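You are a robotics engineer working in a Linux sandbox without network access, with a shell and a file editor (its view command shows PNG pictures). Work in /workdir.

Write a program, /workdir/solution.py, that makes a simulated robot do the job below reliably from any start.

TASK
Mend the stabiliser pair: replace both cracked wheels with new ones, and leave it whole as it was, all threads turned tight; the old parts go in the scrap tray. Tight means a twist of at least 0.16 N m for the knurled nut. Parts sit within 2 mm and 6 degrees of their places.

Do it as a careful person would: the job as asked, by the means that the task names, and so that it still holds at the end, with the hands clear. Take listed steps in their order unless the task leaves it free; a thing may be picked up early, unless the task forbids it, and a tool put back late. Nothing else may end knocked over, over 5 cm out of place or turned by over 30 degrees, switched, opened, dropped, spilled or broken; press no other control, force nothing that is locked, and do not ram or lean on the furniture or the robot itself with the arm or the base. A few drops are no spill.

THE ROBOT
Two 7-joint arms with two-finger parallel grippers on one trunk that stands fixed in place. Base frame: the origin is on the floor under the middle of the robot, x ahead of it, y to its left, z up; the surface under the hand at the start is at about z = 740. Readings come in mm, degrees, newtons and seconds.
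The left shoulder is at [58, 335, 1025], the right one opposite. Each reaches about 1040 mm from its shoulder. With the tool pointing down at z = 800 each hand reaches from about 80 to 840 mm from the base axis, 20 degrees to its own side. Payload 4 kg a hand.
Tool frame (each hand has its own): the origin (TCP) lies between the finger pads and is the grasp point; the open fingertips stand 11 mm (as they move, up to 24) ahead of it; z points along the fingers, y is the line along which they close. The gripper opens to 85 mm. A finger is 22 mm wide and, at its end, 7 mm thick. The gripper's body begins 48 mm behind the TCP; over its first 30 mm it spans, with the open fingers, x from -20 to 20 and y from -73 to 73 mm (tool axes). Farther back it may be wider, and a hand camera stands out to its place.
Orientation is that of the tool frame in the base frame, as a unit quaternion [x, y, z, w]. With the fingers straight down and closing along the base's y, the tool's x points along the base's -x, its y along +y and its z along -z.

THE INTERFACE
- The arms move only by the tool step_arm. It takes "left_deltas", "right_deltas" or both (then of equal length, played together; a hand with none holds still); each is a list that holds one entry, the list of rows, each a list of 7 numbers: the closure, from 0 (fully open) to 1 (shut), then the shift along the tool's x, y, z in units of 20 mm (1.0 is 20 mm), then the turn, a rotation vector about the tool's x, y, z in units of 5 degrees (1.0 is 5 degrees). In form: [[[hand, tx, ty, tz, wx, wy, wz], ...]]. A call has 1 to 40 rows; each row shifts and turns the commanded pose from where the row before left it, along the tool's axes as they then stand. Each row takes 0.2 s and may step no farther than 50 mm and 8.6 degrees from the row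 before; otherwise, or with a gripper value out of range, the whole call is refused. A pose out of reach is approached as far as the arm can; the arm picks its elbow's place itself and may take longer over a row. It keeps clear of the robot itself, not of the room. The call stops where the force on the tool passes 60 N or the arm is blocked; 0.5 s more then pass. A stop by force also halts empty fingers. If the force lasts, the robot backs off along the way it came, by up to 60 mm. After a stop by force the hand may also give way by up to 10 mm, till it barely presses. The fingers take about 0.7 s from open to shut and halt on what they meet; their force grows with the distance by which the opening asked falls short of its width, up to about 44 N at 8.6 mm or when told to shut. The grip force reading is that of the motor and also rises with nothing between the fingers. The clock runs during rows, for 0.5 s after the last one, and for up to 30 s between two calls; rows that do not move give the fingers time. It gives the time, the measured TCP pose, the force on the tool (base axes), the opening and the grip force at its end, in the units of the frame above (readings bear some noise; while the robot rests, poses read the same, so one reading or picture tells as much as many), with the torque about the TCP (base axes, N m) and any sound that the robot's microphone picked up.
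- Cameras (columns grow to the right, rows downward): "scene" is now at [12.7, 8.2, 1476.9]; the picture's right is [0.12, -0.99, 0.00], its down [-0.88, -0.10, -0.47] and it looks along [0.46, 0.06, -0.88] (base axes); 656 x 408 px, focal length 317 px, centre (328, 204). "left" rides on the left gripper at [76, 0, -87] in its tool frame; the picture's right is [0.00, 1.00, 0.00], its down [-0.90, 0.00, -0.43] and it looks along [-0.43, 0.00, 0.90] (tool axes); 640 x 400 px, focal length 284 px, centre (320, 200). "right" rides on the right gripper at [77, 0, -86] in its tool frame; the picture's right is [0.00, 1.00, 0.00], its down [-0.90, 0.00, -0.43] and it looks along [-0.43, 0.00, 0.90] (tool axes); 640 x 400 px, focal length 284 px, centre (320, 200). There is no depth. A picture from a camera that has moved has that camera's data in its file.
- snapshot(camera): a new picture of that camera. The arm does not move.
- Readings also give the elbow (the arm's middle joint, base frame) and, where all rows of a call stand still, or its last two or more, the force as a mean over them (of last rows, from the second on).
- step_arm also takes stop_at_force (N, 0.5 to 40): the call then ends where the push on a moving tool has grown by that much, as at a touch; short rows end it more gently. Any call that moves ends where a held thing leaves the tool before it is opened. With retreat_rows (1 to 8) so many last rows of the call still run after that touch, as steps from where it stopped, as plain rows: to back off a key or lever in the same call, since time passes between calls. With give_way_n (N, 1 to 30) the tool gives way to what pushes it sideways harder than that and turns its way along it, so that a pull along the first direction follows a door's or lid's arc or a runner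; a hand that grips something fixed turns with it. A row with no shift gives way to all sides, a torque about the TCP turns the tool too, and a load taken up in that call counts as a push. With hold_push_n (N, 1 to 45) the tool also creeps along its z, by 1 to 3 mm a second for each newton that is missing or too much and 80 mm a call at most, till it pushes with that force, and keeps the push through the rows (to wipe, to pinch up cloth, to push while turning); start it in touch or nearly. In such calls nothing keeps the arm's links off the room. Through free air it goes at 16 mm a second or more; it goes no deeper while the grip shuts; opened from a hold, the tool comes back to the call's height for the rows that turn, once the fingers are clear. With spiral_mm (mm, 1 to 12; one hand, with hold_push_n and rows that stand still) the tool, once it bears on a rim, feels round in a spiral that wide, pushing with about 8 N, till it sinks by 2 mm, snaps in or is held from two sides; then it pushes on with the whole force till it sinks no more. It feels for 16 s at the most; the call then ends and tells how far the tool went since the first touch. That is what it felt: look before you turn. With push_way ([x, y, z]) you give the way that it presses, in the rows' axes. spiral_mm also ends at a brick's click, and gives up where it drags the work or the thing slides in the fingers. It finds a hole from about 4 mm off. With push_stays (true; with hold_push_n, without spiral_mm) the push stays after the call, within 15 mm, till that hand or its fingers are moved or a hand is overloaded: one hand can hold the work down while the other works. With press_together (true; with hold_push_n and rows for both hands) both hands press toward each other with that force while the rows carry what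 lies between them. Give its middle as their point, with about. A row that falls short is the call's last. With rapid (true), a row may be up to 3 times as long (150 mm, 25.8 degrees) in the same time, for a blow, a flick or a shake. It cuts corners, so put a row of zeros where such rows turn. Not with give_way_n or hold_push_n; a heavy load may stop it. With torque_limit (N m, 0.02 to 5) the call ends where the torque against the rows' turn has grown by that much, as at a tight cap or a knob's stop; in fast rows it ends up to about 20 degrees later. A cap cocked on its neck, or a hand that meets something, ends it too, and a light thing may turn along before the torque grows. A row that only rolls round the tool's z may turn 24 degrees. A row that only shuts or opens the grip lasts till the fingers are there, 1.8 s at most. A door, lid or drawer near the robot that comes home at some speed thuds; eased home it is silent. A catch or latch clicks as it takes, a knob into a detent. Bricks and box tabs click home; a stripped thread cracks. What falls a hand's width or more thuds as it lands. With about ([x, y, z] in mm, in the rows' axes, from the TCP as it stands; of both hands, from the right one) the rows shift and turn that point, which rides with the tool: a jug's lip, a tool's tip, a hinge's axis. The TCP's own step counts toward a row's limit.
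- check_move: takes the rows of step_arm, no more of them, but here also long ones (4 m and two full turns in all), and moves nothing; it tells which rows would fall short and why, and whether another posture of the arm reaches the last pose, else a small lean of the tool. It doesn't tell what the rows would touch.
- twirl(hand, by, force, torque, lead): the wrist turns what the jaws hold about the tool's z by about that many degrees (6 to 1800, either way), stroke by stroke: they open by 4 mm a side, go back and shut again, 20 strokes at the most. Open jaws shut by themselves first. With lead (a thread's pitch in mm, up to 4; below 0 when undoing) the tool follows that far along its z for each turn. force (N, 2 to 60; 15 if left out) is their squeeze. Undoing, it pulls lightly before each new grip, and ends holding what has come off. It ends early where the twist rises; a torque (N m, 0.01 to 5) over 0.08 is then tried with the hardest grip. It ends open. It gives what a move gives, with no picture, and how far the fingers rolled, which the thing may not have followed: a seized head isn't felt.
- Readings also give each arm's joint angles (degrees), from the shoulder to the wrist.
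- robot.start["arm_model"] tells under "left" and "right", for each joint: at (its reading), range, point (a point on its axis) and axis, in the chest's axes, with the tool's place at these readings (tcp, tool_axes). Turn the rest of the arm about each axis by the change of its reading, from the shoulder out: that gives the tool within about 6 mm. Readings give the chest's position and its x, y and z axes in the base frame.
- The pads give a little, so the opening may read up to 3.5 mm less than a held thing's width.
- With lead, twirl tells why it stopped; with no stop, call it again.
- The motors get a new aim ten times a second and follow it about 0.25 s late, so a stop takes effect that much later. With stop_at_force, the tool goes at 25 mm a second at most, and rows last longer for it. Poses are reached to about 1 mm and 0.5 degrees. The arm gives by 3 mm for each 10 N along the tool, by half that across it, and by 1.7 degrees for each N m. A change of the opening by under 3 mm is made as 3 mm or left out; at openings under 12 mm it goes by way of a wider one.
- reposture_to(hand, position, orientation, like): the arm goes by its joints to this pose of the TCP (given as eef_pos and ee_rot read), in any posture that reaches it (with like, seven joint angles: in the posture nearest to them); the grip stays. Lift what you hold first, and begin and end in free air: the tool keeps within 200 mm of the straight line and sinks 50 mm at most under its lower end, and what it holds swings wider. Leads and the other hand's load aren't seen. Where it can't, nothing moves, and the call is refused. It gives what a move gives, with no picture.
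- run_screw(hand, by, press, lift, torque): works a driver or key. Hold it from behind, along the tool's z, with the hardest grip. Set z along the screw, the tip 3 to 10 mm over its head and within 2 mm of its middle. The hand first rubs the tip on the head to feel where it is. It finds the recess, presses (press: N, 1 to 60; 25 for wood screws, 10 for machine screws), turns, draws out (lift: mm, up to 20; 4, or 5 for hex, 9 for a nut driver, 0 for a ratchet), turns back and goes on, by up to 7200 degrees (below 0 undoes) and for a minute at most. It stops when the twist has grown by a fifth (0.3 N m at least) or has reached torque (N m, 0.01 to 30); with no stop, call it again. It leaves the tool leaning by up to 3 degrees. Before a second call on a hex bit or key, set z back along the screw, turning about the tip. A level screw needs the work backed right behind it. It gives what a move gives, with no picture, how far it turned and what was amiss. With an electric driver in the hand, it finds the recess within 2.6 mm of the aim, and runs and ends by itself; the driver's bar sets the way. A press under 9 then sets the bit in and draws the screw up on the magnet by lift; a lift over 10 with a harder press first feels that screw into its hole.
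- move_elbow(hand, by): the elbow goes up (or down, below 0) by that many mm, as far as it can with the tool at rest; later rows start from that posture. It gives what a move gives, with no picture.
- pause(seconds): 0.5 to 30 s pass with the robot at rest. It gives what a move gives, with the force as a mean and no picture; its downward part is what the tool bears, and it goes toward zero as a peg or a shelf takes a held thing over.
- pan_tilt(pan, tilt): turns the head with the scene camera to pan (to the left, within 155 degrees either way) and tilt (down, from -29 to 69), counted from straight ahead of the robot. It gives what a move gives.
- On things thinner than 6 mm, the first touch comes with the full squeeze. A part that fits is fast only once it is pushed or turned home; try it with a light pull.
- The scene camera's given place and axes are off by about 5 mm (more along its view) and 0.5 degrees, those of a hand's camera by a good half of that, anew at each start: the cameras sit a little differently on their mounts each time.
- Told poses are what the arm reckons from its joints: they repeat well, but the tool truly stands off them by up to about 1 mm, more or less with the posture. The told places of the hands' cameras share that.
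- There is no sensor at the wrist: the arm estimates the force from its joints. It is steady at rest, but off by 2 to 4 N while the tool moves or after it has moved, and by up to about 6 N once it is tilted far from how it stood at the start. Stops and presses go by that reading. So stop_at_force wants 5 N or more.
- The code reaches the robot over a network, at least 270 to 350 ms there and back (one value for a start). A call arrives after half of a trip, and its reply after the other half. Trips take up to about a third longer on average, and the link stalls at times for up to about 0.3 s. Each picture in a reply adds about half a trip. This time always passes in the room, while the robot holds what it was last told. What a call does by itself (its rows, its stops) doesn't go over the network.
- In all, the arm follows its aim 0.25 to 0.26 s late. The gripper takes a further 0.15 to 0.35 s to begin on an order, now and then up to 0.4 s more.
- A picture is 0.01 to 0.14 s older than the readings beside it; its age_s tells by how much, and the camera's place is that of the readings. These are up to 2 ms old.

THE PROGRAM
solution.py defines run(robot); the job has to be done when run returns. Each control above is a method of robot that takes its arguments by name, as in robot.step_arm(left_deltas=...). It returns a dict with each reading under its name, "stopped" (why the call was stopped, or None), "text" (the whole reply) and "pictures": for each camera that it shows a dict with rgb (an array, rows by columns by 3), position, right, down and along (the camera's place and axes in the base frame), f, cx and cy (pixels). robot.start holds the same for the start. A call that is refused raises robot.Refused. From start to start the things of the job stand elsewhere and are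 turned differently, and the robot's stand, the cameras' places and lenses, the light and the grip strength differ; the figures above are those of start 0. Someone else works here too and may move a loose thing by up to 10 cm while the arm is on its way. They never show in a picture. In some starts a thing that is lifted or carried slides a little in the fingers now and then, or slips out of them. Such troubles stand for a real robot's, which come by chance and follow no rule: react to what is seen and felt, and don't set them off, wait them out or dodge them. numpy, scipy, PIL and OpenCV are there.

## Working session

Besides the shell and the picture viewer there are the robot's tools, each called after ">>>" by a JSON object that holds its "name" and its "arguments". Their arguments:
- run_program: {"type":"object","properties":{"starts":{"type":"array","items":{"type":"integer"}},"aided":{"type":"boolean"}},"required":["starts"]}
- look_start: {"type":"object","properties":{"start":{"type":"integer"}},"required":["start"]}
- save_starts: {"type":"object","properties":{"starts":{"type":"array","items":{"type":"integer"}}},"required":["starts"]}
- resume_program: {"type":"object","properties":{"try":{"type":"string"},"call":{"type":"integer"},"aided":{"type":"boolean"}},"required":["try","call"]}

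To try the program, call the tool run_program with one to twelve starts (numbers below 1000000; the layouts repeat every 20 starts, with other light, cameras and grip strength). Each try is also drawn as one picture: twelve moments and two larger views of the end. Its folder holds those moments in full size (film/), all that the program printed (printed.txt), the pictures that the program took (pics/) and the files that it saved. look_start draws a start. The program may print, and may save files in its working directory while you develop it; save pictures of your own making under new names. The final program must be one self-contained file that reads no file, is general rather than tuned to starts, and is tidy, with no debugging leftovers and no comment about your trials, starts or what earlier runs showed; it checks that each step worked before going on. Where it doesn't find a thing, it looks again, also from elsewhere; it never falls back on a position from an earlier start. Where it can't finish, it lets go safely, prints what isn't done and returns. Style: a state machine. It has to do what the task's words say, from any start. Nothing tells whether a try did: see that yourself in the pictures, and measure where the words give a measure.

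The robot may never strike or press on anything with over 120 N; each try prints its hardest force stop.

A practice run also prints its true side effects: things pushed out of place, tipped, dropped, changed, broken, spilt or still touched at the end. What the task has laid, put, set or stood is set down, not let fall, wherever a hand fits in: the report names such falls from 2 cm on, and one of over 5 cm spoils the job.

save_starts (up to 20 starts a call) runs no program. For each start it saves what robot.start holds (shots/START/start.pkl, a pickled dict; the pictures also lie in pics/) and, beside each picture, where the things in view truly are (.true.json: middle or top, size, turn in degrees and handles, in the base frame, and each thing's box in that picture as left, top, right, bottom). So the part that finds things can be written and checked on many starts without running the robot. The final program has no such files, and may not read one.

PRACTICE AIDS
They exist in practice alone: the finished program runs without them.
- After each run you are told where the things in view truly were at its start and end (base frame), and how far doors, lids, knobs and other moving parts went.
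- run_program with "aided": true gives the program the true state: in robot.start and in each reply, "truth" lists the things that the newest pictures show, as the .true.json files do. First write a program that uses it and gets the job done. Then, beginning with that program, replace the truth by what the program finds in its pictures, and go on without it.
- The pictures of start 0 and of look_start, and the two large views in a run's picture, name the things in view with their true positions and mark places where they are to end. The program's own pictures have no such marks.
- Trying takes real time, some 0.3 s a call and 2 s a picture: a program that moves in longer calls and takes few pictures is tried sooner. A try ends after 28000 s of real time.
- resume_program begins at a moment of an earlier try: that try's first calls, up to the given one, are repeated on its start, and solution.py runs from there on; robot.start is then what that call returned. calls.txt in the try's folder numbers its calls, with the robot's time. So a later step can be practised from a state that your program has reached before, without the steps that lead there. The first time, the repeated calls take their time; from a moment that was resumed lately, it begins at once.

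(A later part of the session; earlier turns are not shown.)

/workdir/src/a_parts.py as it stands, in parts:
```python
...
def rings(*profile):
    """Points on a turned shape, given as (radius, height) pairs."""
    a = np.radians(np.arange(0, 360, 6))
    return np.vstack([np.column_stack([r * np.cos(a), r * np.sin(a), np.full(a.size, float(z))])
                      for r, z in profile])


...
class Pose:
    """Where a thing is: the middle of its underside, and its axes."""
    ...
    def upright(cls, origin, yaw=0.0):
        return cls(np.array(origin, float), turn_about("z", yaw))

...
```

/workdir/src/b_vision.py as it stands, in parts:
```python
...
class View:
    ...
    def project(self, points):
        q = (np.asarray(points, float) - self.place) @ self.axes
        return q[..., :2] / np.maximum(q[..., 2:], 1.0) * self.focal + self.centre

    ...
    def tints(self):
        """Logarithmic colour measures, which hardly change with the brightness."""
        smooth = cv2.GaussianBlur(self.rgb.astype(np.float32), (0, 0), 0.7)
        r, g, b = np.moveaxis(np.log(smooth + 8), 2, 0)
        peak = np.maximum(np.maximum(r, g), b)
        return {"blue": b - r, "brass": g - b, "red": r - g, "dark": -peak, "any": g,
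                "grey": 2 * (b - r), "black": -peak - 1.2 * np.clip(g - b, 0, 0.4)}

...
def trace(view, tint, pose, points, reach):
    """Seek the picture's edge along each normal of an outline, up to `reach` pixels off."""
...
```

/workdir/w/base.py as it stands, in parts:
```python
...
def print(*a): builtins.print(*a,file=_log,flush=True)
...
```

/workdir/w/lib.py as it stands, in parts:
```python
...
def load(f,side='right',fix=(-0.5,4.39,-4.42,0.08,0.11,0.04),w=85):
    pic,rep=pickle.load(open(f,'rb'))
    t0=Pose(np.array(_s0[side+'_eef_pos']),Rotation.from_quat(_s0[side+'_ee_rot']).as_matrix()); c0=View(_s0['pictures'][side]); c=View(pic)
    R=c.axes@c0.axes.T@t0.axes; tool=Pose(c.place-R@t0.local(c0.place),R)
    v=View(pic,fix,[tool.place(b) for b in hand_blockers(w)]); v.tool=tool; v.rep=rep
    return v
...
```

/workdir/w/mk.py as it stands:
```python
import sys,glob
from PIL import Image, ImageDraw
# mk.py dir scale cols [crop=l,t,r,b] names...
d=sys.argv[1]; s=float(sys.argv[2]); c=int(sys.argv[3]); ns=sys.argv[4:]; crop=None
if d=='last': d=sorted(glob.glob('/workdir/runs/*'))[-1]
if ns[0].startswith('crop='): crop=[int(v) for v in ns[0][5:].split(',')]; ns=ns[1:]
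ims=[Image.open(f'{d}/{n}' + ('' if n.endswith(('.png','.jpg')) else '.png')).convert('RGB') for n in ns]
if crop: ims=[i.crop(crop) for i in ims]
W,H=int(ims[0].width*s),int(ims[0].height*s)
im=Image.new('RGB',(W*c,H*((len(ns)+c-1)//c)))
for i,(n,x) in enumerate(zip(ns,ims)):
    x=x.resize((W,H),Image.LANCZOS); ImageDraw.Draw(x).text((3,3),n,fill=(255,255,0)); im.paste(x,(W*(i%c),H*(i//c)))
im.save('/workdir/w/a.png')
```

```bash
cd /workdir && cat w/e6.py; cat runs/007_start0/log.txt | cut -c1-330
```

```text
def run(robot):
    L=H(robot,'left'); R=H(robot,'right')
    A=np.array([395,-35,0.])
    Q=Rz(-135)@DOWN; QL=Rz(135)@DOWN
    L.cR=QL; R.cR=Q
    Pc=np.array([260,-110,0.]);Pn=np.array([259.5,-40,0.]);Pk=np.array([260,30,0.])
    W=np.array([365,289,0.])
    L.go(A+[0,0,915]);
    L.go(W+[0,0,915],QL,c=0); L.show(); L.snap('new900'); L.go(W+[0,0,830]); L.snap('new830'); L.go(W+[0,0,786],c=0.4); L.show(); L.snap('new_pre'); L.grip(0); L.show()
    L.go(W+[0,0,915]); L.snap('new_held'); L.go(A+[0,0,915]); L.go(A+[0,0,902]); L.show('above'); L.snap('new_above');tr(L.tr,'new red wheel',A)
    L.go(A+[0,0,815],step=5,stop_at_force=8); L.show('insert'); L.snap('new_in'); tr(L.tr,'new red wheel',A)
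    if L.p[2]>880:
        L.step([[1,0,0,0,0,0,0]]*3,hold_push_n=8,spiral_mm=4); L.show('spiral'); L.snap('new_in2'); tr(L.tr,'new red wheel',A)
        L.go([L.p[0],L.p[1],815],step=5,stop_at_force=8); L.show('insert')
    L.grip(55); L.go(A+[0,0,915]); L.snap('new_on'); tr(L.tr,'new red wheel',A); L.go([350,350,1000])
    R.last=L.last
    R.go(Pk+[0,0,915],c=0.4); R.go(Pk+[0,0,820]); R.snap('collar820'); tr(R.tr,'axle collar',Pk); R.go(Pk+[0,0,765.5]); R.snap('collar_pre'); R.grip(0); R.show()
    R.go(Pk+[0,0,890]); R.go(A+[0,0,890]); R.go(A+[0,0,879]); R.snap('collar_above'); R.show('above')
    R.go(A+[0,0,835],step=4,stop_at_force=8); R.show('insert'); R.snap('collar_in'); tr(R.tr,'axle collar',A)
    if R.p[2]>860:
        R.step([[1,0,0,0,0,0,0]]*3,hold_push_n=8,spiral_mm=4); R.show('spiral')
        R.go([R.p[0],R.p[1],835],step=5,stop_at_force=8); R.show('insert')
    R.grip(45); R.go(A+[0,0,890]); R.snap('collar_on'); tr(R.tr,'axle collar',A)
    R.go(Pn+[0,0,890],c=0.4); R.go(Pn+[0,0,820]); R.snap('nut820'); tr(R.tr,'knurled nut',Pn); R.go(Pn+[0,0,765.5]); R.snap('nut_pre'); R.grip(0); R.show()
    R.go(Pn+[0,0,890]); R.go(A+[0,0,890]); R.roll(-150); R.go(A+[0,0,879]); R.snap('nut_above'); R.show('above')
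    R.go(A+[0,0,850],step=4,stop_at_force=8); R.show('insert'); R.snap('nut_in'); tr(R.tr,'knurled nut',A)
    if R.p[2]>868:
        R.step([[1,0,0,0,0,0,0]]*3,hold_push_n=8,spiral_mm=4); R.show('spiral')
    for i in range(9):
        R.go(R.cp-[0,0,2 if i==0 else 1.25]); R.show('press')
        R.roll(300,torque_limit=0.4); R.show('screw'); R.snap(); tr(R.tr,'knurled nut',A)
        if R.last['stopped']: break
        R.grip(42); R.roll(-300); R.go([A[0],A[1],R.cp[2]+(1 if i==0 else 0)]); R.grip(0)
 t 257.9 p [364.1, 289.1, 915.4] e [-0.9, 0.1, 0.4] [-0.0, -0.1, -0.0] F [-1.4, -0.4, 0.2] Tz 0.04 w 85.1 q7 16.4 
 t 261.9 p [364.1, 288.7, 786.3] e [-0.9, -0.3, 0.3] [0.0, 0.0, -0.0] F [1.9, -3.5, 0.1] Tz 0.13 w 51.3 q7 -5.3 
 t 264.3 p [364.1, 288.6, 786.6] e [-0.9, -0.4, 0.6] [0.0, 0.0, -0.0] F [-1.1, -0.4, 3.7] Tz -0.02 w 35.6 q7 -5.2 
above t 270.1 p [394.7, -35.1, 902.2] e [-0.3, -0.1, 0.2] [0.1, -0.0, -0.0] F [-1.5, -1.6, -1.2] Tz 0.13 w 35.6 q7 -26.8 
   TRUTH new red wheel [396.0, -36.0, 875.0] -99.0 0
insert t 275.1 p [394.0, -34.7, 822.5] e [-1.0, 0.3, 0.0] [0.0, 0.0, -0.0] F [-2.4, -2.8, -0.3] Tz 0.06 w 35.6 q7 -30.4 ["stopped in row 18 (left hand): the force on the tool changed by as much as was asked; the commanded pose now lies on the row's line, as far along as the tool got"]
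   TRUTH new red wheel [396.0, -35.0, 796.0] -99.0 0
   TRUTH new red wheel [395.0, -35.0, 796.0] -99.0 0
   TRUTH axle collar [260.0, 30.0, 745.0] -90.0 0
 t 291.4 p [257.0, 29.7, 767.0] e [-3.0, -0.3, 1.5] [0.1, 0.0, 0.2] F [-1.3, 0.6, 0.4] Tz 0.1 w 26.0 q7 -60.3 
above t 295.8 p [394.9, -34.9, 878.7] e [-0.1, 0.1, -0.3] [-0.0, 0.1, 0.0] F [1.4, 0.2, 1.7] Tz 0.01 w 0.0 q7 -29.1 
insert t 297.7 p [394.3, -35.1, 874.1] e [-0.7, -0.1, 0.0] [-0.1, 0.2, 0.0] F [-0.1, 0.1, 2.1] Tz 0.08 w 0.0 q7 -29.2 ["stopped in row 4 (right hand): the force on the tool changed by as much as was asked; the commanded pose now lies on the row's line, as far along as the tool got"]
   TRUTH axle collar [259.0, 28.0, 745.0] -86.0 0
spiral t 315.6 p [396.3, -30.9, 874.3] e [0.0, 0.0, 0.0] [-0.1, 0.2, 0.0] F [-4.3, 0.2, 6.2] Tz 0.13 w 0.0 q7 -28.7 ['the right tool went since the first touch: [1.6, 4.1, 0.0]']
insert t 316.9 p [397.3, -31.9, 874.1] e [1.0, -1.0, 0.0] [-0.0, 0.1, -0.1] F [-2.1, 0.7, 0.4] Tz 0.11 w 0.0 q7 -28.5 ["stopped in row 2 (right hand): the force on the tool changed by as much as was asked; the commanded pose now lies on the row's line, as far along as the tool got"]
   TRUTH axle collar [259.0, 28.0, 745.0] -86.0 0
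   TRUTH knurled nut [259.0, -40.0, 746.0] -7.0 0
 t 326.9 p [260.3, -41.8, 766.2] e [0.8, -1.8, 0.7] [0.0, 0.0, -0.1] F [0.1, 0.9, 0.3] Tz -0.01 w 29.9 q7 -59.0 
above t 335.8 p [396.4, -36.5, 879.4] e [1.4, -1.5, 0.4] [0.1, 0.2, 0.2] F [0.4, 0.3, 0.6] Tz 0.21 w 29.9 q7 96.5 
insert t 337.8 p [396.6, -36.8, 876.3] e [1.6, -1.8, 0.0] [0.1, 0.2, 0.2] F [0.5, 0.0, 2.3] Tz 0.13 w 29.9 q7 96.4 ["stopped in row 3 (right hand): the force on the tool changed by as much as was asked; the commanded pose now lies on the row's line, as far along as the tool got"]
   TRUTH knurled nut [397.0, -37.0, 856.0] 144.0 0
spiral t 344.2 p [394.6, -35.3, 861.6] e [0.0, 0.0, 0.0] [0.0, 0.0, 0.0] F [0.4, 0.8, 2.5] Tz -0.06 w 29.9 q7 95.6 ['the right tool went since the first touch: [-1.9, 1.4, -14.6]', 'stopped in row 3 (right hand): it sank and bears again, or is held from two sides; the commanded pose is now the measured one']
press t 345.2 p [394.6, -35.3, 861.6] e [0.0, 0.0, 2.0] [0.0, -0.1, 0.0] F [-0.4, 0.1, 6.6] Tz -0.06 w 29.9 q7 95.6 
screw t 352.7 p [394.9, -34.2, 859.8] e [0.3, 1.1, 0.2] [0.2, -0.2, -0.2] F [-1.3, 3.3, 1.0] Tz 0.09 w 29.9 q7 -96.3 
   TRUTH knurled nut [395.0, -35.0, 840.0] -156.0 0
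press t 363.0 p [394.9, -35.0, 860.8] e [-0.1, 0.0, 1.4] [0.2, 0.0, -0.0] F [-0.5, 0.2, 3.4] Tz 0.31 w 29.7 q7 105.1 
screw t 367.8 p [395.1, -34.0, 859.2] e [0.1, 1.0, -0.1] [0.3, -0.0, -0.1] F [-0.1, 2.1, 0.3] Tz 0.06 w 29.7 q7 -96.2 
   TRUTH knurled nut [395.0, -35.0, 839.0] -96.0 0
press t 378.5 p [395.5, -34.8, 859.2] e [0.5, 0.2, 1.1] [0.1, 0.0, -0.1] F [-1.4, -0.5, 2.4] Tz 0.19 w 29.9 q7 104.8 
screw t 383.4 p [395.1, -33.4, 857.8] e [0.1, 1.6, -0.3] [0.4, -0.1, -0.2] F [-1.9, -0.1, 1.0] Tz 0.09 w 29.9 q7 -95.4 
   TRUTH knurled nut [395.0, -35.0, 838.0] -36.0 0
press t 393.7 p [395.1, -34.8, 858.1] e [0.1, 0.2, 1.2] [0.2, -0.1, 0.1] F [-1.2, -1.1, 3.4] Tz 0.08 w 29.9 q7 106.4 
screw t 398.6 p [395.1, -33.9, 856.7] e [0.1, 1.1, -0.1] [0.3, -0.0, -0.1] F [-2.0, 1.6, 1.3] Tz 0.03 w 29.9 q7 -95.3 
   TRUTH knurled nut [395.0, -35.0, 836.0] 24.0 0
press t 409.0 p [395.1, -34.9, 856.9] e [0.1, 0.1, 1.3] [0.3, -0.2, -0.2] F [0.6, -0.2, 2.9] Tz 0.13 w 29.7 q7 104.8 
screw t 413.7 p [395.2, -33.8, 855.5] e [0.2, 1.2, -0.1] [0.4, 0.1, -0.1] F [-1.7, 2.8, 0.6] Tz 0.06 w 29.7 q7 -97.1 
   TRUTH knurled nut [395.0, -35.0, 835.0] 84.0 0
press t 424.6 p [395.2, -35.0, 855.8] e [0.2, 0.0, 1.4] [0.1, -0.2, 0.1] F [1.4, 0.2, 2.0] Tz 0.12 w 29.9 q7 104.0 
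screw t 429.5 p [395.3, -33.5, 854.3] e [0.3, 1.5, -0.1] [0.5, -0.0, -0.2] F [-1.1, 1.5, 0.3] Tz 0.06 w 29.9 q7 -94.7 
   TRUTH knurled nut [395.0, -35.0, 834.0] 144.0 0
press t 440.1 p [395.0, -34.8, 854.6] e [0.0, 0.2, 1.5] [0.2, 0.0, 0.1] F [0.0, 0.9, 3.7] Tz 0.08 w 29.9 q7 106.8 
screw t 444.9 p [395.3, -33.7, 852.9] e [0.3, 1.3, -0.2] [0.3, -0.0, -0.1] F [-1.6, 1.9, 1.5] Tz 0.21 w 29.9 q7 -96.4 
   TRUTH knurled nut [395.0, -35.0, 833.0] -156.0 0
press t 455.2 p [395.0, -34.8, 853.9] e [0.0, 0.2, 2.0] [0.1, 0.0, -0.1] F [-0.4, 0.1, 6.4] Tz 0.11 w 29.7 q7 105.4 
screw t 457.1 p [395.1, -35.3, 852.8] e [0.0, 0.0, 0.0] [0.0, 0.0, 0.0] F [-1.0, 0.6, 1.0] Tz -0.16 w 29.7 q7 70.7 ['stopped in row 4 (right hand): the torque grew by the amount asked; the commanded pose is now the measured one']
   TRUTH knurled nut [395.0, -35.0, 832.0] 154.0 0
```

```bash
cd /workdir && cat w/e5.py; cat runs/006_start0/log.txt | cut -c1-300; cat w/t2.py; python -c "
import pickle
s=pickle.load(open('shots/0/start.pkl','rb'))
print(s.keys()); print(s['arm_model']); print(s['text'])"
```

```text
def run(robot):
    L=H(robot,'left'); R=H(robot,'right')
    A=np.array([395,-35,0.])
    Q=Rz(-135)@DOWN
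    R.cR=Rz(15)@DOWN; R.cp=A+[0,0,860.25]
    def park(P,z,zt=895):
        R.go(P+[0,0,zt],Q); R.go(P+[0,0,z+6]); R.go(P+[0,0,z-6],step=3,stop_at_force=6); R.show('touch'); zz=R.p[2]; R.grip(R.w+15); R.go(P+[0,0,zt]); return zz
    Pc=np.array([260,-110,0.]);Pn=np.array([260,-40,0.]);Pk=np.array([260,30,0.])
    R.go(R.cp-[0,0,2.5])
    for i in range(4):
        R.grip(42); R.roll(300); R.grip(0); R.show('grip'); R.go(R.cp+[0,0,1.5])
        for k in range(2):
            R.roll(-150,torque_limit=1.2); R.show('undo'); 
        z=R.p[2]
        R.go(R.cp+[0,0,3],hold=2); R.show('pull');R.snap(); tr(R.tr,'knurled nut',A)
        if R.p[2]-z>2: break
        R.go(R.cp-[0,0,3.25])
    R.go(A+[0,0,895],step=5); R.show(); R.snap('nut_held'); tr(R.tr,'knurled nut',A)
    zn=park(Pn,764)
    R.go(A+[0,0,895],c=0.5); R.snap('collar_on'); R.go(A+[0,0,841.5]); R.grip(0); R.show('collar'); R.go(A+[0,0,895],step=10); R.snap('collar_held')
    zk=park(Pk,765)
    R.go(A+[0,0,895],c=0.4); R.go(A+[0,0,822]); R.grip(0); R.show('wheel'); R.go(A+[0,0,915],step=10); R.snap('old_held')
    park(np.array([432-65,-313,0.]),791,915)
    R.go(A+[0,0,915],c=1); R.go(A+[0,0,885]); R.go(A+[0,0,865],step=2,stop_at_force=6); R.show('axle top')
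    R.go(A+[0,0,915]); R.go(A+[70,0,915]); R.go(A+[70,70,915]); R.snap('axle_far')
    R.go([330,-330,1000],c=0)
    L.last=R.last
    QL=Rz(135)@DOWN
    W=np.array([298,306,0.])
    L.go(W+[0,0,900],QL); L.show(); L.snap('new900'); L.go(W+[0,0,830]); L.snap('new830'); L.go(W+[0,0,786],c=0.4); L.show(); L.snap('new_pre'); L.grip(0); L.show()
    L.go(W+[0,0,915]); L.snap('new_held'); L.go(A+[0,0,915]); L.go(A+[0,0,902]); L.show('above'); L.snap('new_above')
    L.go(A+[0,0,815],step=5,stop_at_force=8); L.show('insert'); L.snap('new_in'); tr(L.tr,'new red wheel',A)
grip t 125.6 p [394.7, -34.9, 858.2] e [-0.3, 0.1, 0.5] [0.0, 0.2, -0.1] F [0.0, -1.7, 1.4] Tz 0.19 w 29.7 q7 -97.9 
undo t 129.2 p [395.0, -34.6, 858.8] e [0.0, 0.4, -0.5] [-0.1, -0.0, 0.2] F [-2.5, 2.0, -0.5] Tz 0.15 w 29.7 q7 -23.9 
undo t 132.3 p [393.8, -35.3, 859.5] e [-1.2, -0.3, 0.2] [0.2, 0.0, 0.5] F [-4.5, 0.3, 0.2] Tz 0.09 w 29.7 q7 94.8 
pull t 133.7 p [393.9, -35.3, 859.5] e [-1.1, -0.3, -2.8] [0.2, 0.1, 0.5] F [-3.4, 0.0, -5.4] Tz 0.11 w 29.7 q7 94.9 
   TRUTH knurled nut [395.0, -35.0, 840.0] -98.0 0
grip t 143.8 p [394.5, -35.1, 858.8] e [-0.5, -0.1, -0.2] [0.1, -0.2, 0.2] F [0.3, 0.1, 1.9] Tz 0.15 w 29.7 q7 -97.9 
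undo t 147.5 p [395.2, -34.3, 859.6] e [0.2, 0.7, -0.9] [0.0, -0.1, 0.1] F [-2.1, 2.3, -4.5] Tz -0.07 w 29.7 q7 -24.4 
undo t 150.5 p [393.7, -35.4, 860.3] e [-1.3, -0.4, -0.2] [0.1, 0.0, 0.4] F [-5.9, 0.3, -1.9] Tz 0.06 w 29.7 q7 94.6 
pull t 151.9 p [393.7, -35.4, 860.3] e [-1.3, -0.4, -3.2] [-0.0, 0.1, 0.3] F [-5.0, -0.1, -7.8] Tz 0.06 w 29.7 q7 94.6 
   TRUTH knurled nut [395.0, -35.0, 841.0] -158.0 0
grip t 162.2 p [394.8, -34.6, 860.2] e [-0.2, 0.4, -0.0] [0.0, 0.0, -0.1] F [-0.3, 0.5, -0.5] Tz 0.09 w 29.9 q7 -95.3 
undo t 165.8 p [395.3, -34.7, 861.9] e [0.3, 0.3, 0.1] [0.0, -0.1, 0.1] F [0.1, -1.0, -1.0] Tz 0.05 w 29.9 q7 -19.9 
undo t 168.9 p [394.7, -35.3, 861.3] e [-0.3, -0.3, -0.5] [-0.0, 0.2, 0.2] F [-2.8, 1.2, 0.5] Tz 0.1 w 29.9 q7 97.1 
pull t 170.2 p [394.7, -35.1, 864.6] e [-0.3, -0.1, -0.1] [-0.1, 0.2, 0.1] F [-1.0, 1.0, -1.4] Tz 0.08 w 29.9 q7 97.1 
   TRUTH knurled nut [396.0, -35.0, 845.0] 143.0 0
 t 172.9 p [394.7, -34.8, 894.9] e [-0.3, 0.2, -0.1] [-0.1, 0.2, 0.1] F [-0.2, 0.6, -2.2] Tz 0.08 w 29.9 q7 98.9 
   TRUTH knurled nut [396.0, -35.0, 875.0] 143.0 0
touch t 181.1 p [259.4, -40.1, 765.1] e [-0.6, -0.1, 0.0] [-0.1, 0.1, 0.4] F [-2.0, 0.5, 1.9] Tz 0.21 w 29.7 q7 -64.1 ["stopped in row 4 (right hand): the force on the tool changed by as much as was asked; the commanded pose now lies on the row's line, as far along as the tool got"]
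collar t 189.0 p [394.7, -34.6, 841.4] e [-0.3, 0.4, -0.1] [-0.1, -0.0, -0.1] F [-0.4, -0.4, 1.0] Tz 0.12 w 26.0 q7 -35.3 
touch t 196.4 p [259.5, 30.3, 764.9] e [-0.5, 0.3, 0.0] [0.1, 0.1, 0.0] F [-2.0, 0.0, 1.9] Tz 0.15 w 25.5 q7 -62.5 ["stopped in row 5 (right hand): the force on the tool changed by as much as was asked; the commanded pose now lies on the row's line, as far along as the tool got"]
wheel t 204.2 p [394.0, -34.9, 821.4] e [-1.0, 0.1, -0.6] [0.2, 0.2, 0.0] F [-0.8, 0.4, 0.1] Tz 0.09 w 36.1 q7 -36.1 
touch t 213.2 p [367.6, -312.8, 789.5] e [0.6, 0.2, 0.0] [0.2, 0.2, 0.0] F [-1.5, 0.0, 3.2] Tz 0.13 w 36.1 q7 -16.3 ["stopped in row 5 (right hand): the force on the tool changed by as much as was asked; the commanded pose now lies on the row's line, as far along as the tool got"]
axle top t 221.9 p [394.0, -34.7, 874.3] e [-1.0, 0.3, 0.0] [-0.1, -0.1, 0.0] F [-0.8, 1.0, 1.9] Tz 0.12 w 0.0 q7 -32.1 ["stopped in row 9 (right hand): the force on the tool changed by as much as was asked; the commanded pose now lies on the row's line, as far along as the tool got"]
 t 233.2 p [297.8, 306.5, 900.3] e [-0.2, 0.5, 0.3] [0.2, -0.2, 0.3] F [-1.6, -1.7, 0.7] Tz 0.06 w 85.1 q7 27.5 
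 t 236.6 p [298.5, 305.9, 786.3] e [0.5, -0.1, 0.3] [0.1, -0.1, 0.1] F [0.2, -2.1, 0.8] Tz 0.04 w 51.3 q7 -6.8 
 t 238.8 p [299.5, 306.0, 787.6] e [1.5, -0.0, 1.6] [0.0, -0.5, 0.2] F [-0.2, -1.2, 4.7] Tz 0.03 w 0.0 q7 -7.2 
above t 244.7 p [395.4, -34.7, 902.0] e [0.4, 0.3, 0.0] [0.2, -0.2, 0.1] F [-0.3, -0.4, 0.3] Tz 0.07 w 0.0 q7 -27.6 
insert t 247.7 p [395.7, -34.3, 873.6] e [0.7, 0.7, 0.0] [0.2, -0.2, 0.2] F [-2.5, 0.0, 0.8] Tz 0.09 w 0.0 q7 -28.8 ["stopped in row 9 (left hand): the force on the tool changed by as much as was asked; the commanded pose now lies on the row's line, as far along as the tool got"]
   TRUTH new red wheel [365.0, 289.0, 760.0] -97.0 0
exec(open('w/v0.py').read())
import json
tiles=[]
def lc(c): c=np.log(np.asarray(c,float)+4); return np.round([c[0]-c[1],c[1]-c[2],np.exp(c.mean())],2)
for i in range(20):
    s=pickle.load(open(f'shots/{i}/start.pkl','rb')); th=json.load(open(f'shots/{i}/pics/000_scene.true.json'))['things']
    A=np.mean([t['centre'] for t in th if t['name']=='cracked wheel'],0)
    v=View(s['pictures']['scene'])
    im=ortho(v,740,A[0]-300,A[0]+500,A[1]-750,A[1]+750,4).astype(np.uint8).copy()
    for dx in(-200,-100): cv2.line(im,(0,(500-dx)//4),(375,(500-dx)//4),(0,255,0))
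    tiles.append(im)
    def col(v,P):
        uv=v.project(np.array(P,float)); 
        if not(3<uv[0]<636 and 3<uv[1]<396): return None
        return lc(cv2.getRectSubPix(v.rgb,(3,3),tuple(map(float,uv))).reshape(-1,3).mean(0))
    tray=[t for t in th if t['name']=='scrap tray'][0]; tc=tray.get('top',tray.get('centre'))
    w=min([t['centre'] for t in th if t['name']=='new red wheel'])
    if i%2==0: print(i,v.f,'table',col(v,[A[0]-120,A[1],740]),'board',col(v,[A[0]+110,A[1],760]),'tray',col(v,tc),'cap',col(v,[A[0],A[1]+85,853]),'red',col(v,np.array(w)+[0,28,0]))
cv2.imwrite('w/a.png',np.vstack([np.hstack(tiles[i*4:i*4+4]) for i in range(5)])[...,::-1])
dict_keys(['stopped', 'text', 'time_s', 'left_eef_pos', 'left_ee_rot', 'left_wrist_force', 'left_torque', 'left_grip_width', 'left_gripper_force', 'left_joint angles', 'left_elbow', 'right_eef_pos', 'right_ee_rot', 'right_wrist_force', 'right_torque', 'right_grip_width', 'right_gripper_force', 'right_joint angles', 'right_elbow', 'chest position', 'chest axes', 'head pan, tilt', 'pictures', 'arm_model'])
{'left': {'at': [-18.65, 4.48, -35.08, 85.87, 2.51, 90.51, 163.73], 'range': [[-175.0, 175.0], [-126.0, 126.0], [-175.0, 175.0], [2.0, 145.0], [-175.0, 175.0], [-117.0, 117.0], [-175.0, 175.0]], 'point': [[60.0, 330.0, -128.4], [58.3, 335.1, 0.0], [71.8, 346.4, 209.7], [85.6, 345.5, 419.8], [283.8, 280.8, 421.7], [385.4, 250.9, 422.5], [385.2, 250.6, 255.1]], 'axis': [[0.0, 0.0, -1.0], [-0.3197, 0.9475, 0.0], [0.074, 0.025, 0.9969], [0.2812, 0.9586, -0.0449], [0.9596, -0.2811, 0.0079], [0.2811, 0.9597, -0.0011], [-0.0012, -0.0008, -1.0]], 'slides': [False, False, False, False, False, False, False], 'tcp': [385.0, 250.5, 113.0], 'tool_axes': [[-1.0, 0.0011, 0.0012], [0.0011, 1.0, -0.0008], [-0.0012, -0.0008, -1.0]]}, 'right':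 {'at': [21.39, 23.18, -18.47, 72.65, 7.07, 85.25, 140.91], 'range': [[-175.0, 175.0], [-126.0, 126.0], [-175.0, 175.0], [2.0, 145.0], [-175.0, 175.0], [-117.0, 117.0], [-175.0, 175.0]], 'point': [[60.0, -330.0, -128.4], [62.0, -335.0, 0.0], [141.4, -310.7, 193.4], [214.6, -275.6, 387.6], [372.0, -139.8, 371.2], [453.8, -73.1, 362.5], [453.6, -72.6, 195.1]], 'axis': [[0.0, 0.0, 1.0], [-0.3647, 0.9311, 0.0], [-0.3666, -0.1436, -0.9193], [-0.6171, 0.777, 0.1247], [-0.774, -0.6279, 0.0823], [-0.6299, 0.7767, 0.0021], [0.0009, -0.002, 1.0]], 'slides': [False, False, False, False, False, False, False], 'tcp': [453.5, -72.4, 53.0], 'tool_axes': [[-1.0, 0.0009, 0.0009], [0.0009, 1.0, 0.002], [-0.0009, 0.002, -1.0]]}}
time_s: 0.0
left_eef_pos: [385.1, 250.2, 1137.8]
left_ee_rot: [0.001, 1.0, 0.0, -0.001]
left_wrist_force: [0.0, 0.0, 0.0]
left_torque: [0.0, 0.0, 0.0]
left_grip_width: 85.1
left_gripper_force: 0.0
left_joint angles: [-18.6, 4.5, -35.1, 85.9, 2.5, 90.5, 163.7]
left_elbow: [86.0, 344.8, 1445.1]
right_eef_pos: [453.3, -72.5, 1077.9]
right_ee_rot: [0.001, 1.0, 0.001, 0.0]
right_wrist_force: [0.0, 0.0, 0.0]
right_torque: [0.0, 0.0, 0.0]
right_grip_width: 85.1
right_gripper_force: 0.1
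right_joint angles: [21.4, 23.2, -18.5, 72.7, 7.1, 85.2, 140.9]
right_elbow: [213.9, -275.9, 1412.1]
chest position: [0.0, -0.0, 1024.8]
chest axes: [[1.0, -0.0004, 0.0], [0.0004, 1.0, 0.0], [0.0, 0.0, 1.0]]
head pan, tilt: [6.8, 62.2]
```

```bash
cd /workdir && python w/mk.py runs/007_start0 1 2 new900 new_pre collar_on nut_above
```

```text
(no output)
```

View /workdir/w/a.png

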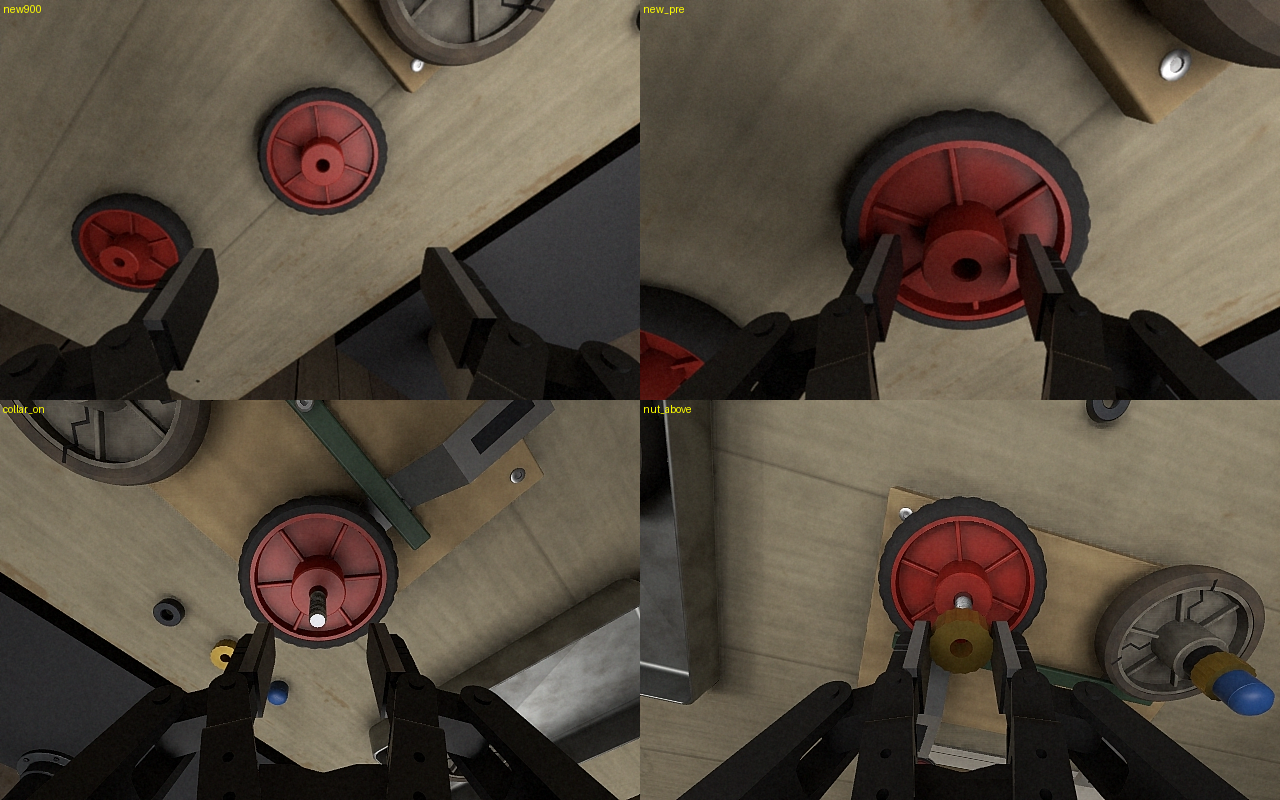

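```bash
cd /workdir && cat > w/t5.py <<'E'
exec(open('w/lib.py').read())
def ring_fit(name,files,x,model,tint):
    vs=[load(f,w=48) for f in files]; x=np.array(x,float)
    for v in vs:
        s=cv2.GaussianBlur(v.rgb.astype(np.float32),(0,0),0.7)
        v.tints['lin']=(s[...,0]-s[...,1])/60
        v.tints['sq']=np.sqrt(s[...,0]+8)/3-np.sqrt(s[...,1]+8)/3
    for reach in (6,4,2,2,2):
        P=Pose.upright([x[0],x[1],0]); obs=[trace(v,tint,P,model(x),reach) for v in vs]
        def res(x): return np.concatenate([((v.project(model(x)+[x[0],x[1],0])@n.T).max(0)-(e*n).sum(1))*w for v,_,n,e,w in obs])
        r=least_squares(res,x,loss='cauchy',f_scale=0.5); x=r.x
    print(name,x,np.median(abs(r.fun)))
d='runs/007_start0/'
red=[d+'collar_on.pkl',d+'collar_above.pkl',d+'nut_above.pkl',d+'nut_in.pkl']
for t in ('red','lin','sq'):
    ring_fit('rim '+t,red,[394,-34,45,800],lambda x:rings((x[2],x[3])),t)
E
python w/t5.py
```

```text
rim red [393.51 -32.82  46.86 795.26] 0.4400332917602725
rim lin [394.38 -34.32  47.49 798.43] 0.1223382587258186
rim sq [394.4  -34.29  47.83 798.87] 0.14121280538250858
```

```bash
cd /workdir && ls runs/007_start0/pics | head -12; cat runs/007_start0/pics/$(ls runs/007_start0/pics | grep -v true | grep json | tail -1); echo; grep -n -i "left the tool" -r runs/*/calls.txt runs/*/log.txt runs/*/printed.txt | cut -c1-250 | head; sed -n '128,140p' runs/007_start0/calls.txt | cut -c1-200; cat w/t3.py | head -60; df -h /workdir | tail -1
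```

```text
173_left.json
173_left.png
176_left.json
176_left.png
178_left.json
178_left.png
180_left.json
180_left.png
183_left.json
183_left.png
187_left.json
187_left.png
{"position": [345.5, 24.8, 938.4], "right": [0.7641, 0.645, -0.0086], "down": [0.5848, -0.687, 0.4314], "along": [0.2724, -0.3347, -0.9021], "f": 283.5, "cx": 320.0, "cy": 200.0, "age_s": 0.035}
runs/004_start0/log.txt:15: t 619.9 p [394.4, -35.4, 893.0] rv [  0.5  -0.4 -50.1] F [-0.3, 0.7, -0.9] Tz 0.06 w 0.0 35.0 q7 66.5 ['stopped in row 3 (right hand): the held thing left the tool; the commanded pose is now the measured one']
runs/005_start0/log.txt:35: t 119.1 p [394.8, -35.1, 886.3] e [0.0, 0.0, 0.0] [0.0, 0.0, 0.0] F [0.2, 0.5, -1.5] Tz 0.04 w 0.0 q7 106.8 ['stopped in row 6 (right hand): the held thing left the tool; the commanded pose is now the measured one']
128 238.5 s snapshot
129 240.1 s step_arm
130 240.4 s snapshot
131 242.3 s step_arm
132 242.6 s snapshot
133 244.4 s step_arm
134 246.0 s step_arm
135 246.3 s snapshot
136 249.3 s step_arm
137 250.3 s step_arm
138 250.6 s snapshot
139 253.3 s step_arm
140 253.6 s snapshot
exec(open('w/v0.py').read())
np.set_printoptions(suppress=True,precision=2)
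fix=np.array([-0.5,4.39,-4.42,0.08,0.11,0.04])
def feat(v,k):
    l=np.log(cv2.GaussianBlur(v.rgb,(0,0),0.6)+12)
    return {'red':l[...,0]-l[...,1],'yel':(l[...,0]+l[...,1])/2-l[...,2],'dark':-l[...,0],'nred':l[...,1]-l[...,0],'bright':l[...,0]}[k]
tiles=[]
def fit(name,files,x,model,half,z):
    vs=[load(f)[0] for f in files]; x=np.array(x,float)
    for v in vs: v.set(fix)
    for reach in (5,3,2,2):
        obs=[]
        for v in vs:
            for j,(pts,k) in enumerate(model(x)):
                P,n=outline(v,pts); uv=v.project(P); t,g=edges(feat(v,k),uv,n,reach); obs.append((v,j,uv+n*t[:,None],n))
        def res(x):
            m=model(x); return np.concatenate([(v.project(m[j][0])@n.T).max(0)-(e*n).sum(1) for v,j,e,n in obs])
        r=least_squares(res,x,loss='cauchy',f_scale=0.5); x=r.x
    print(name,x,np.median(abs(r.fun)))
    v=vs[0]; c=v.project(np.r_[x[:2],z]).astype(int); s=300/(2*half); im=cv2.resize(cv2.getRectSubPix(v.rgb,(2*half,2*half),tuple(map(float,c))),(300,300),interpolation=cv2.INTER_CUBIC).clip(0,255).astype(np.uint8)
    for pts,k in model(x):
        for u in v.project(outline(v,pts)[0]): cv2.circle(im,tuple(np.round((u-c+half)*s-.5).astype(int)),0,(0,255,255))
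    tiles.append(im)
d='runs/007_start0/'
o=lambda x:np.r_[x[:2],0]
fit('collar',[d+'collar820.pkl',d+'collar_pre.pkl'],[259,31,13,6,750],lambda x:[(np.vstack([ring(x[2],740),ring(x[2],x[4])])+o(x),'dark')],40,745)
fit('nut',[d+'nut820.pkl',d+'nut_pre.pkl'],[258,-39,14.7,5.3,752],lambda x:[(np.vstack([ring(x[2],740),ring(x[2],x[4])])+o(x),'yel'),(ring(x[3],752)+o(x),'dark')],40,745)
fit('wheel',[d+'collar_on.pkl',d+'collar_above.pkl',d+'nut_above.pkl'],[394,-34,46,798,18,816],lambda x:[(ring(x[2],x[3])+o(x),'red')],110,798)
fit('tyre',[d+'collar_on.pkl',d+'collar_above.pkl',d+'nut_above.pkl'],[394,-34,57,781,793],lambda x:[(np.vstack([ring(x[2],x[3]),ring(x[2],x[4])])+o(x),'dark')],110,798)
cv2.imwrite('w/b.png',np.hstack(tiles)[...,::-1])
# board
t=[]
for f,z in (('006_start0/axle_far',760),('005_start0/calA0',760),('005_start0/calA1',760)):
    v=load('runs/'+f+'.pkl')[0]; v.set(fix); im=ortho(v,z,300,620,-150,250,1).clip(0,255).astype(np.uint8).copy()
    for x in range(300,620,50): cv2.line(im,(0,620-x),(400,620-x),(0,255,0)); cv2.putText(im,str(x),(0,618-x),0,0.35,(0,255,255))
    for y in range(-150,250,50): cv2.line(im,(250-y,0),(250-y,8),(0,255,0)); cv2.putText(im,str(y),(240-y,20),0,0.35,(0,255,255))
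    t.append(im)
cv2.imwrite('w/a.png',np.vstack([np.hstack(tiles),np.hstack(t)])[...,::-1])
# bracket height by two views
/dev/vda        252G  1.6G   80G   2% /
```

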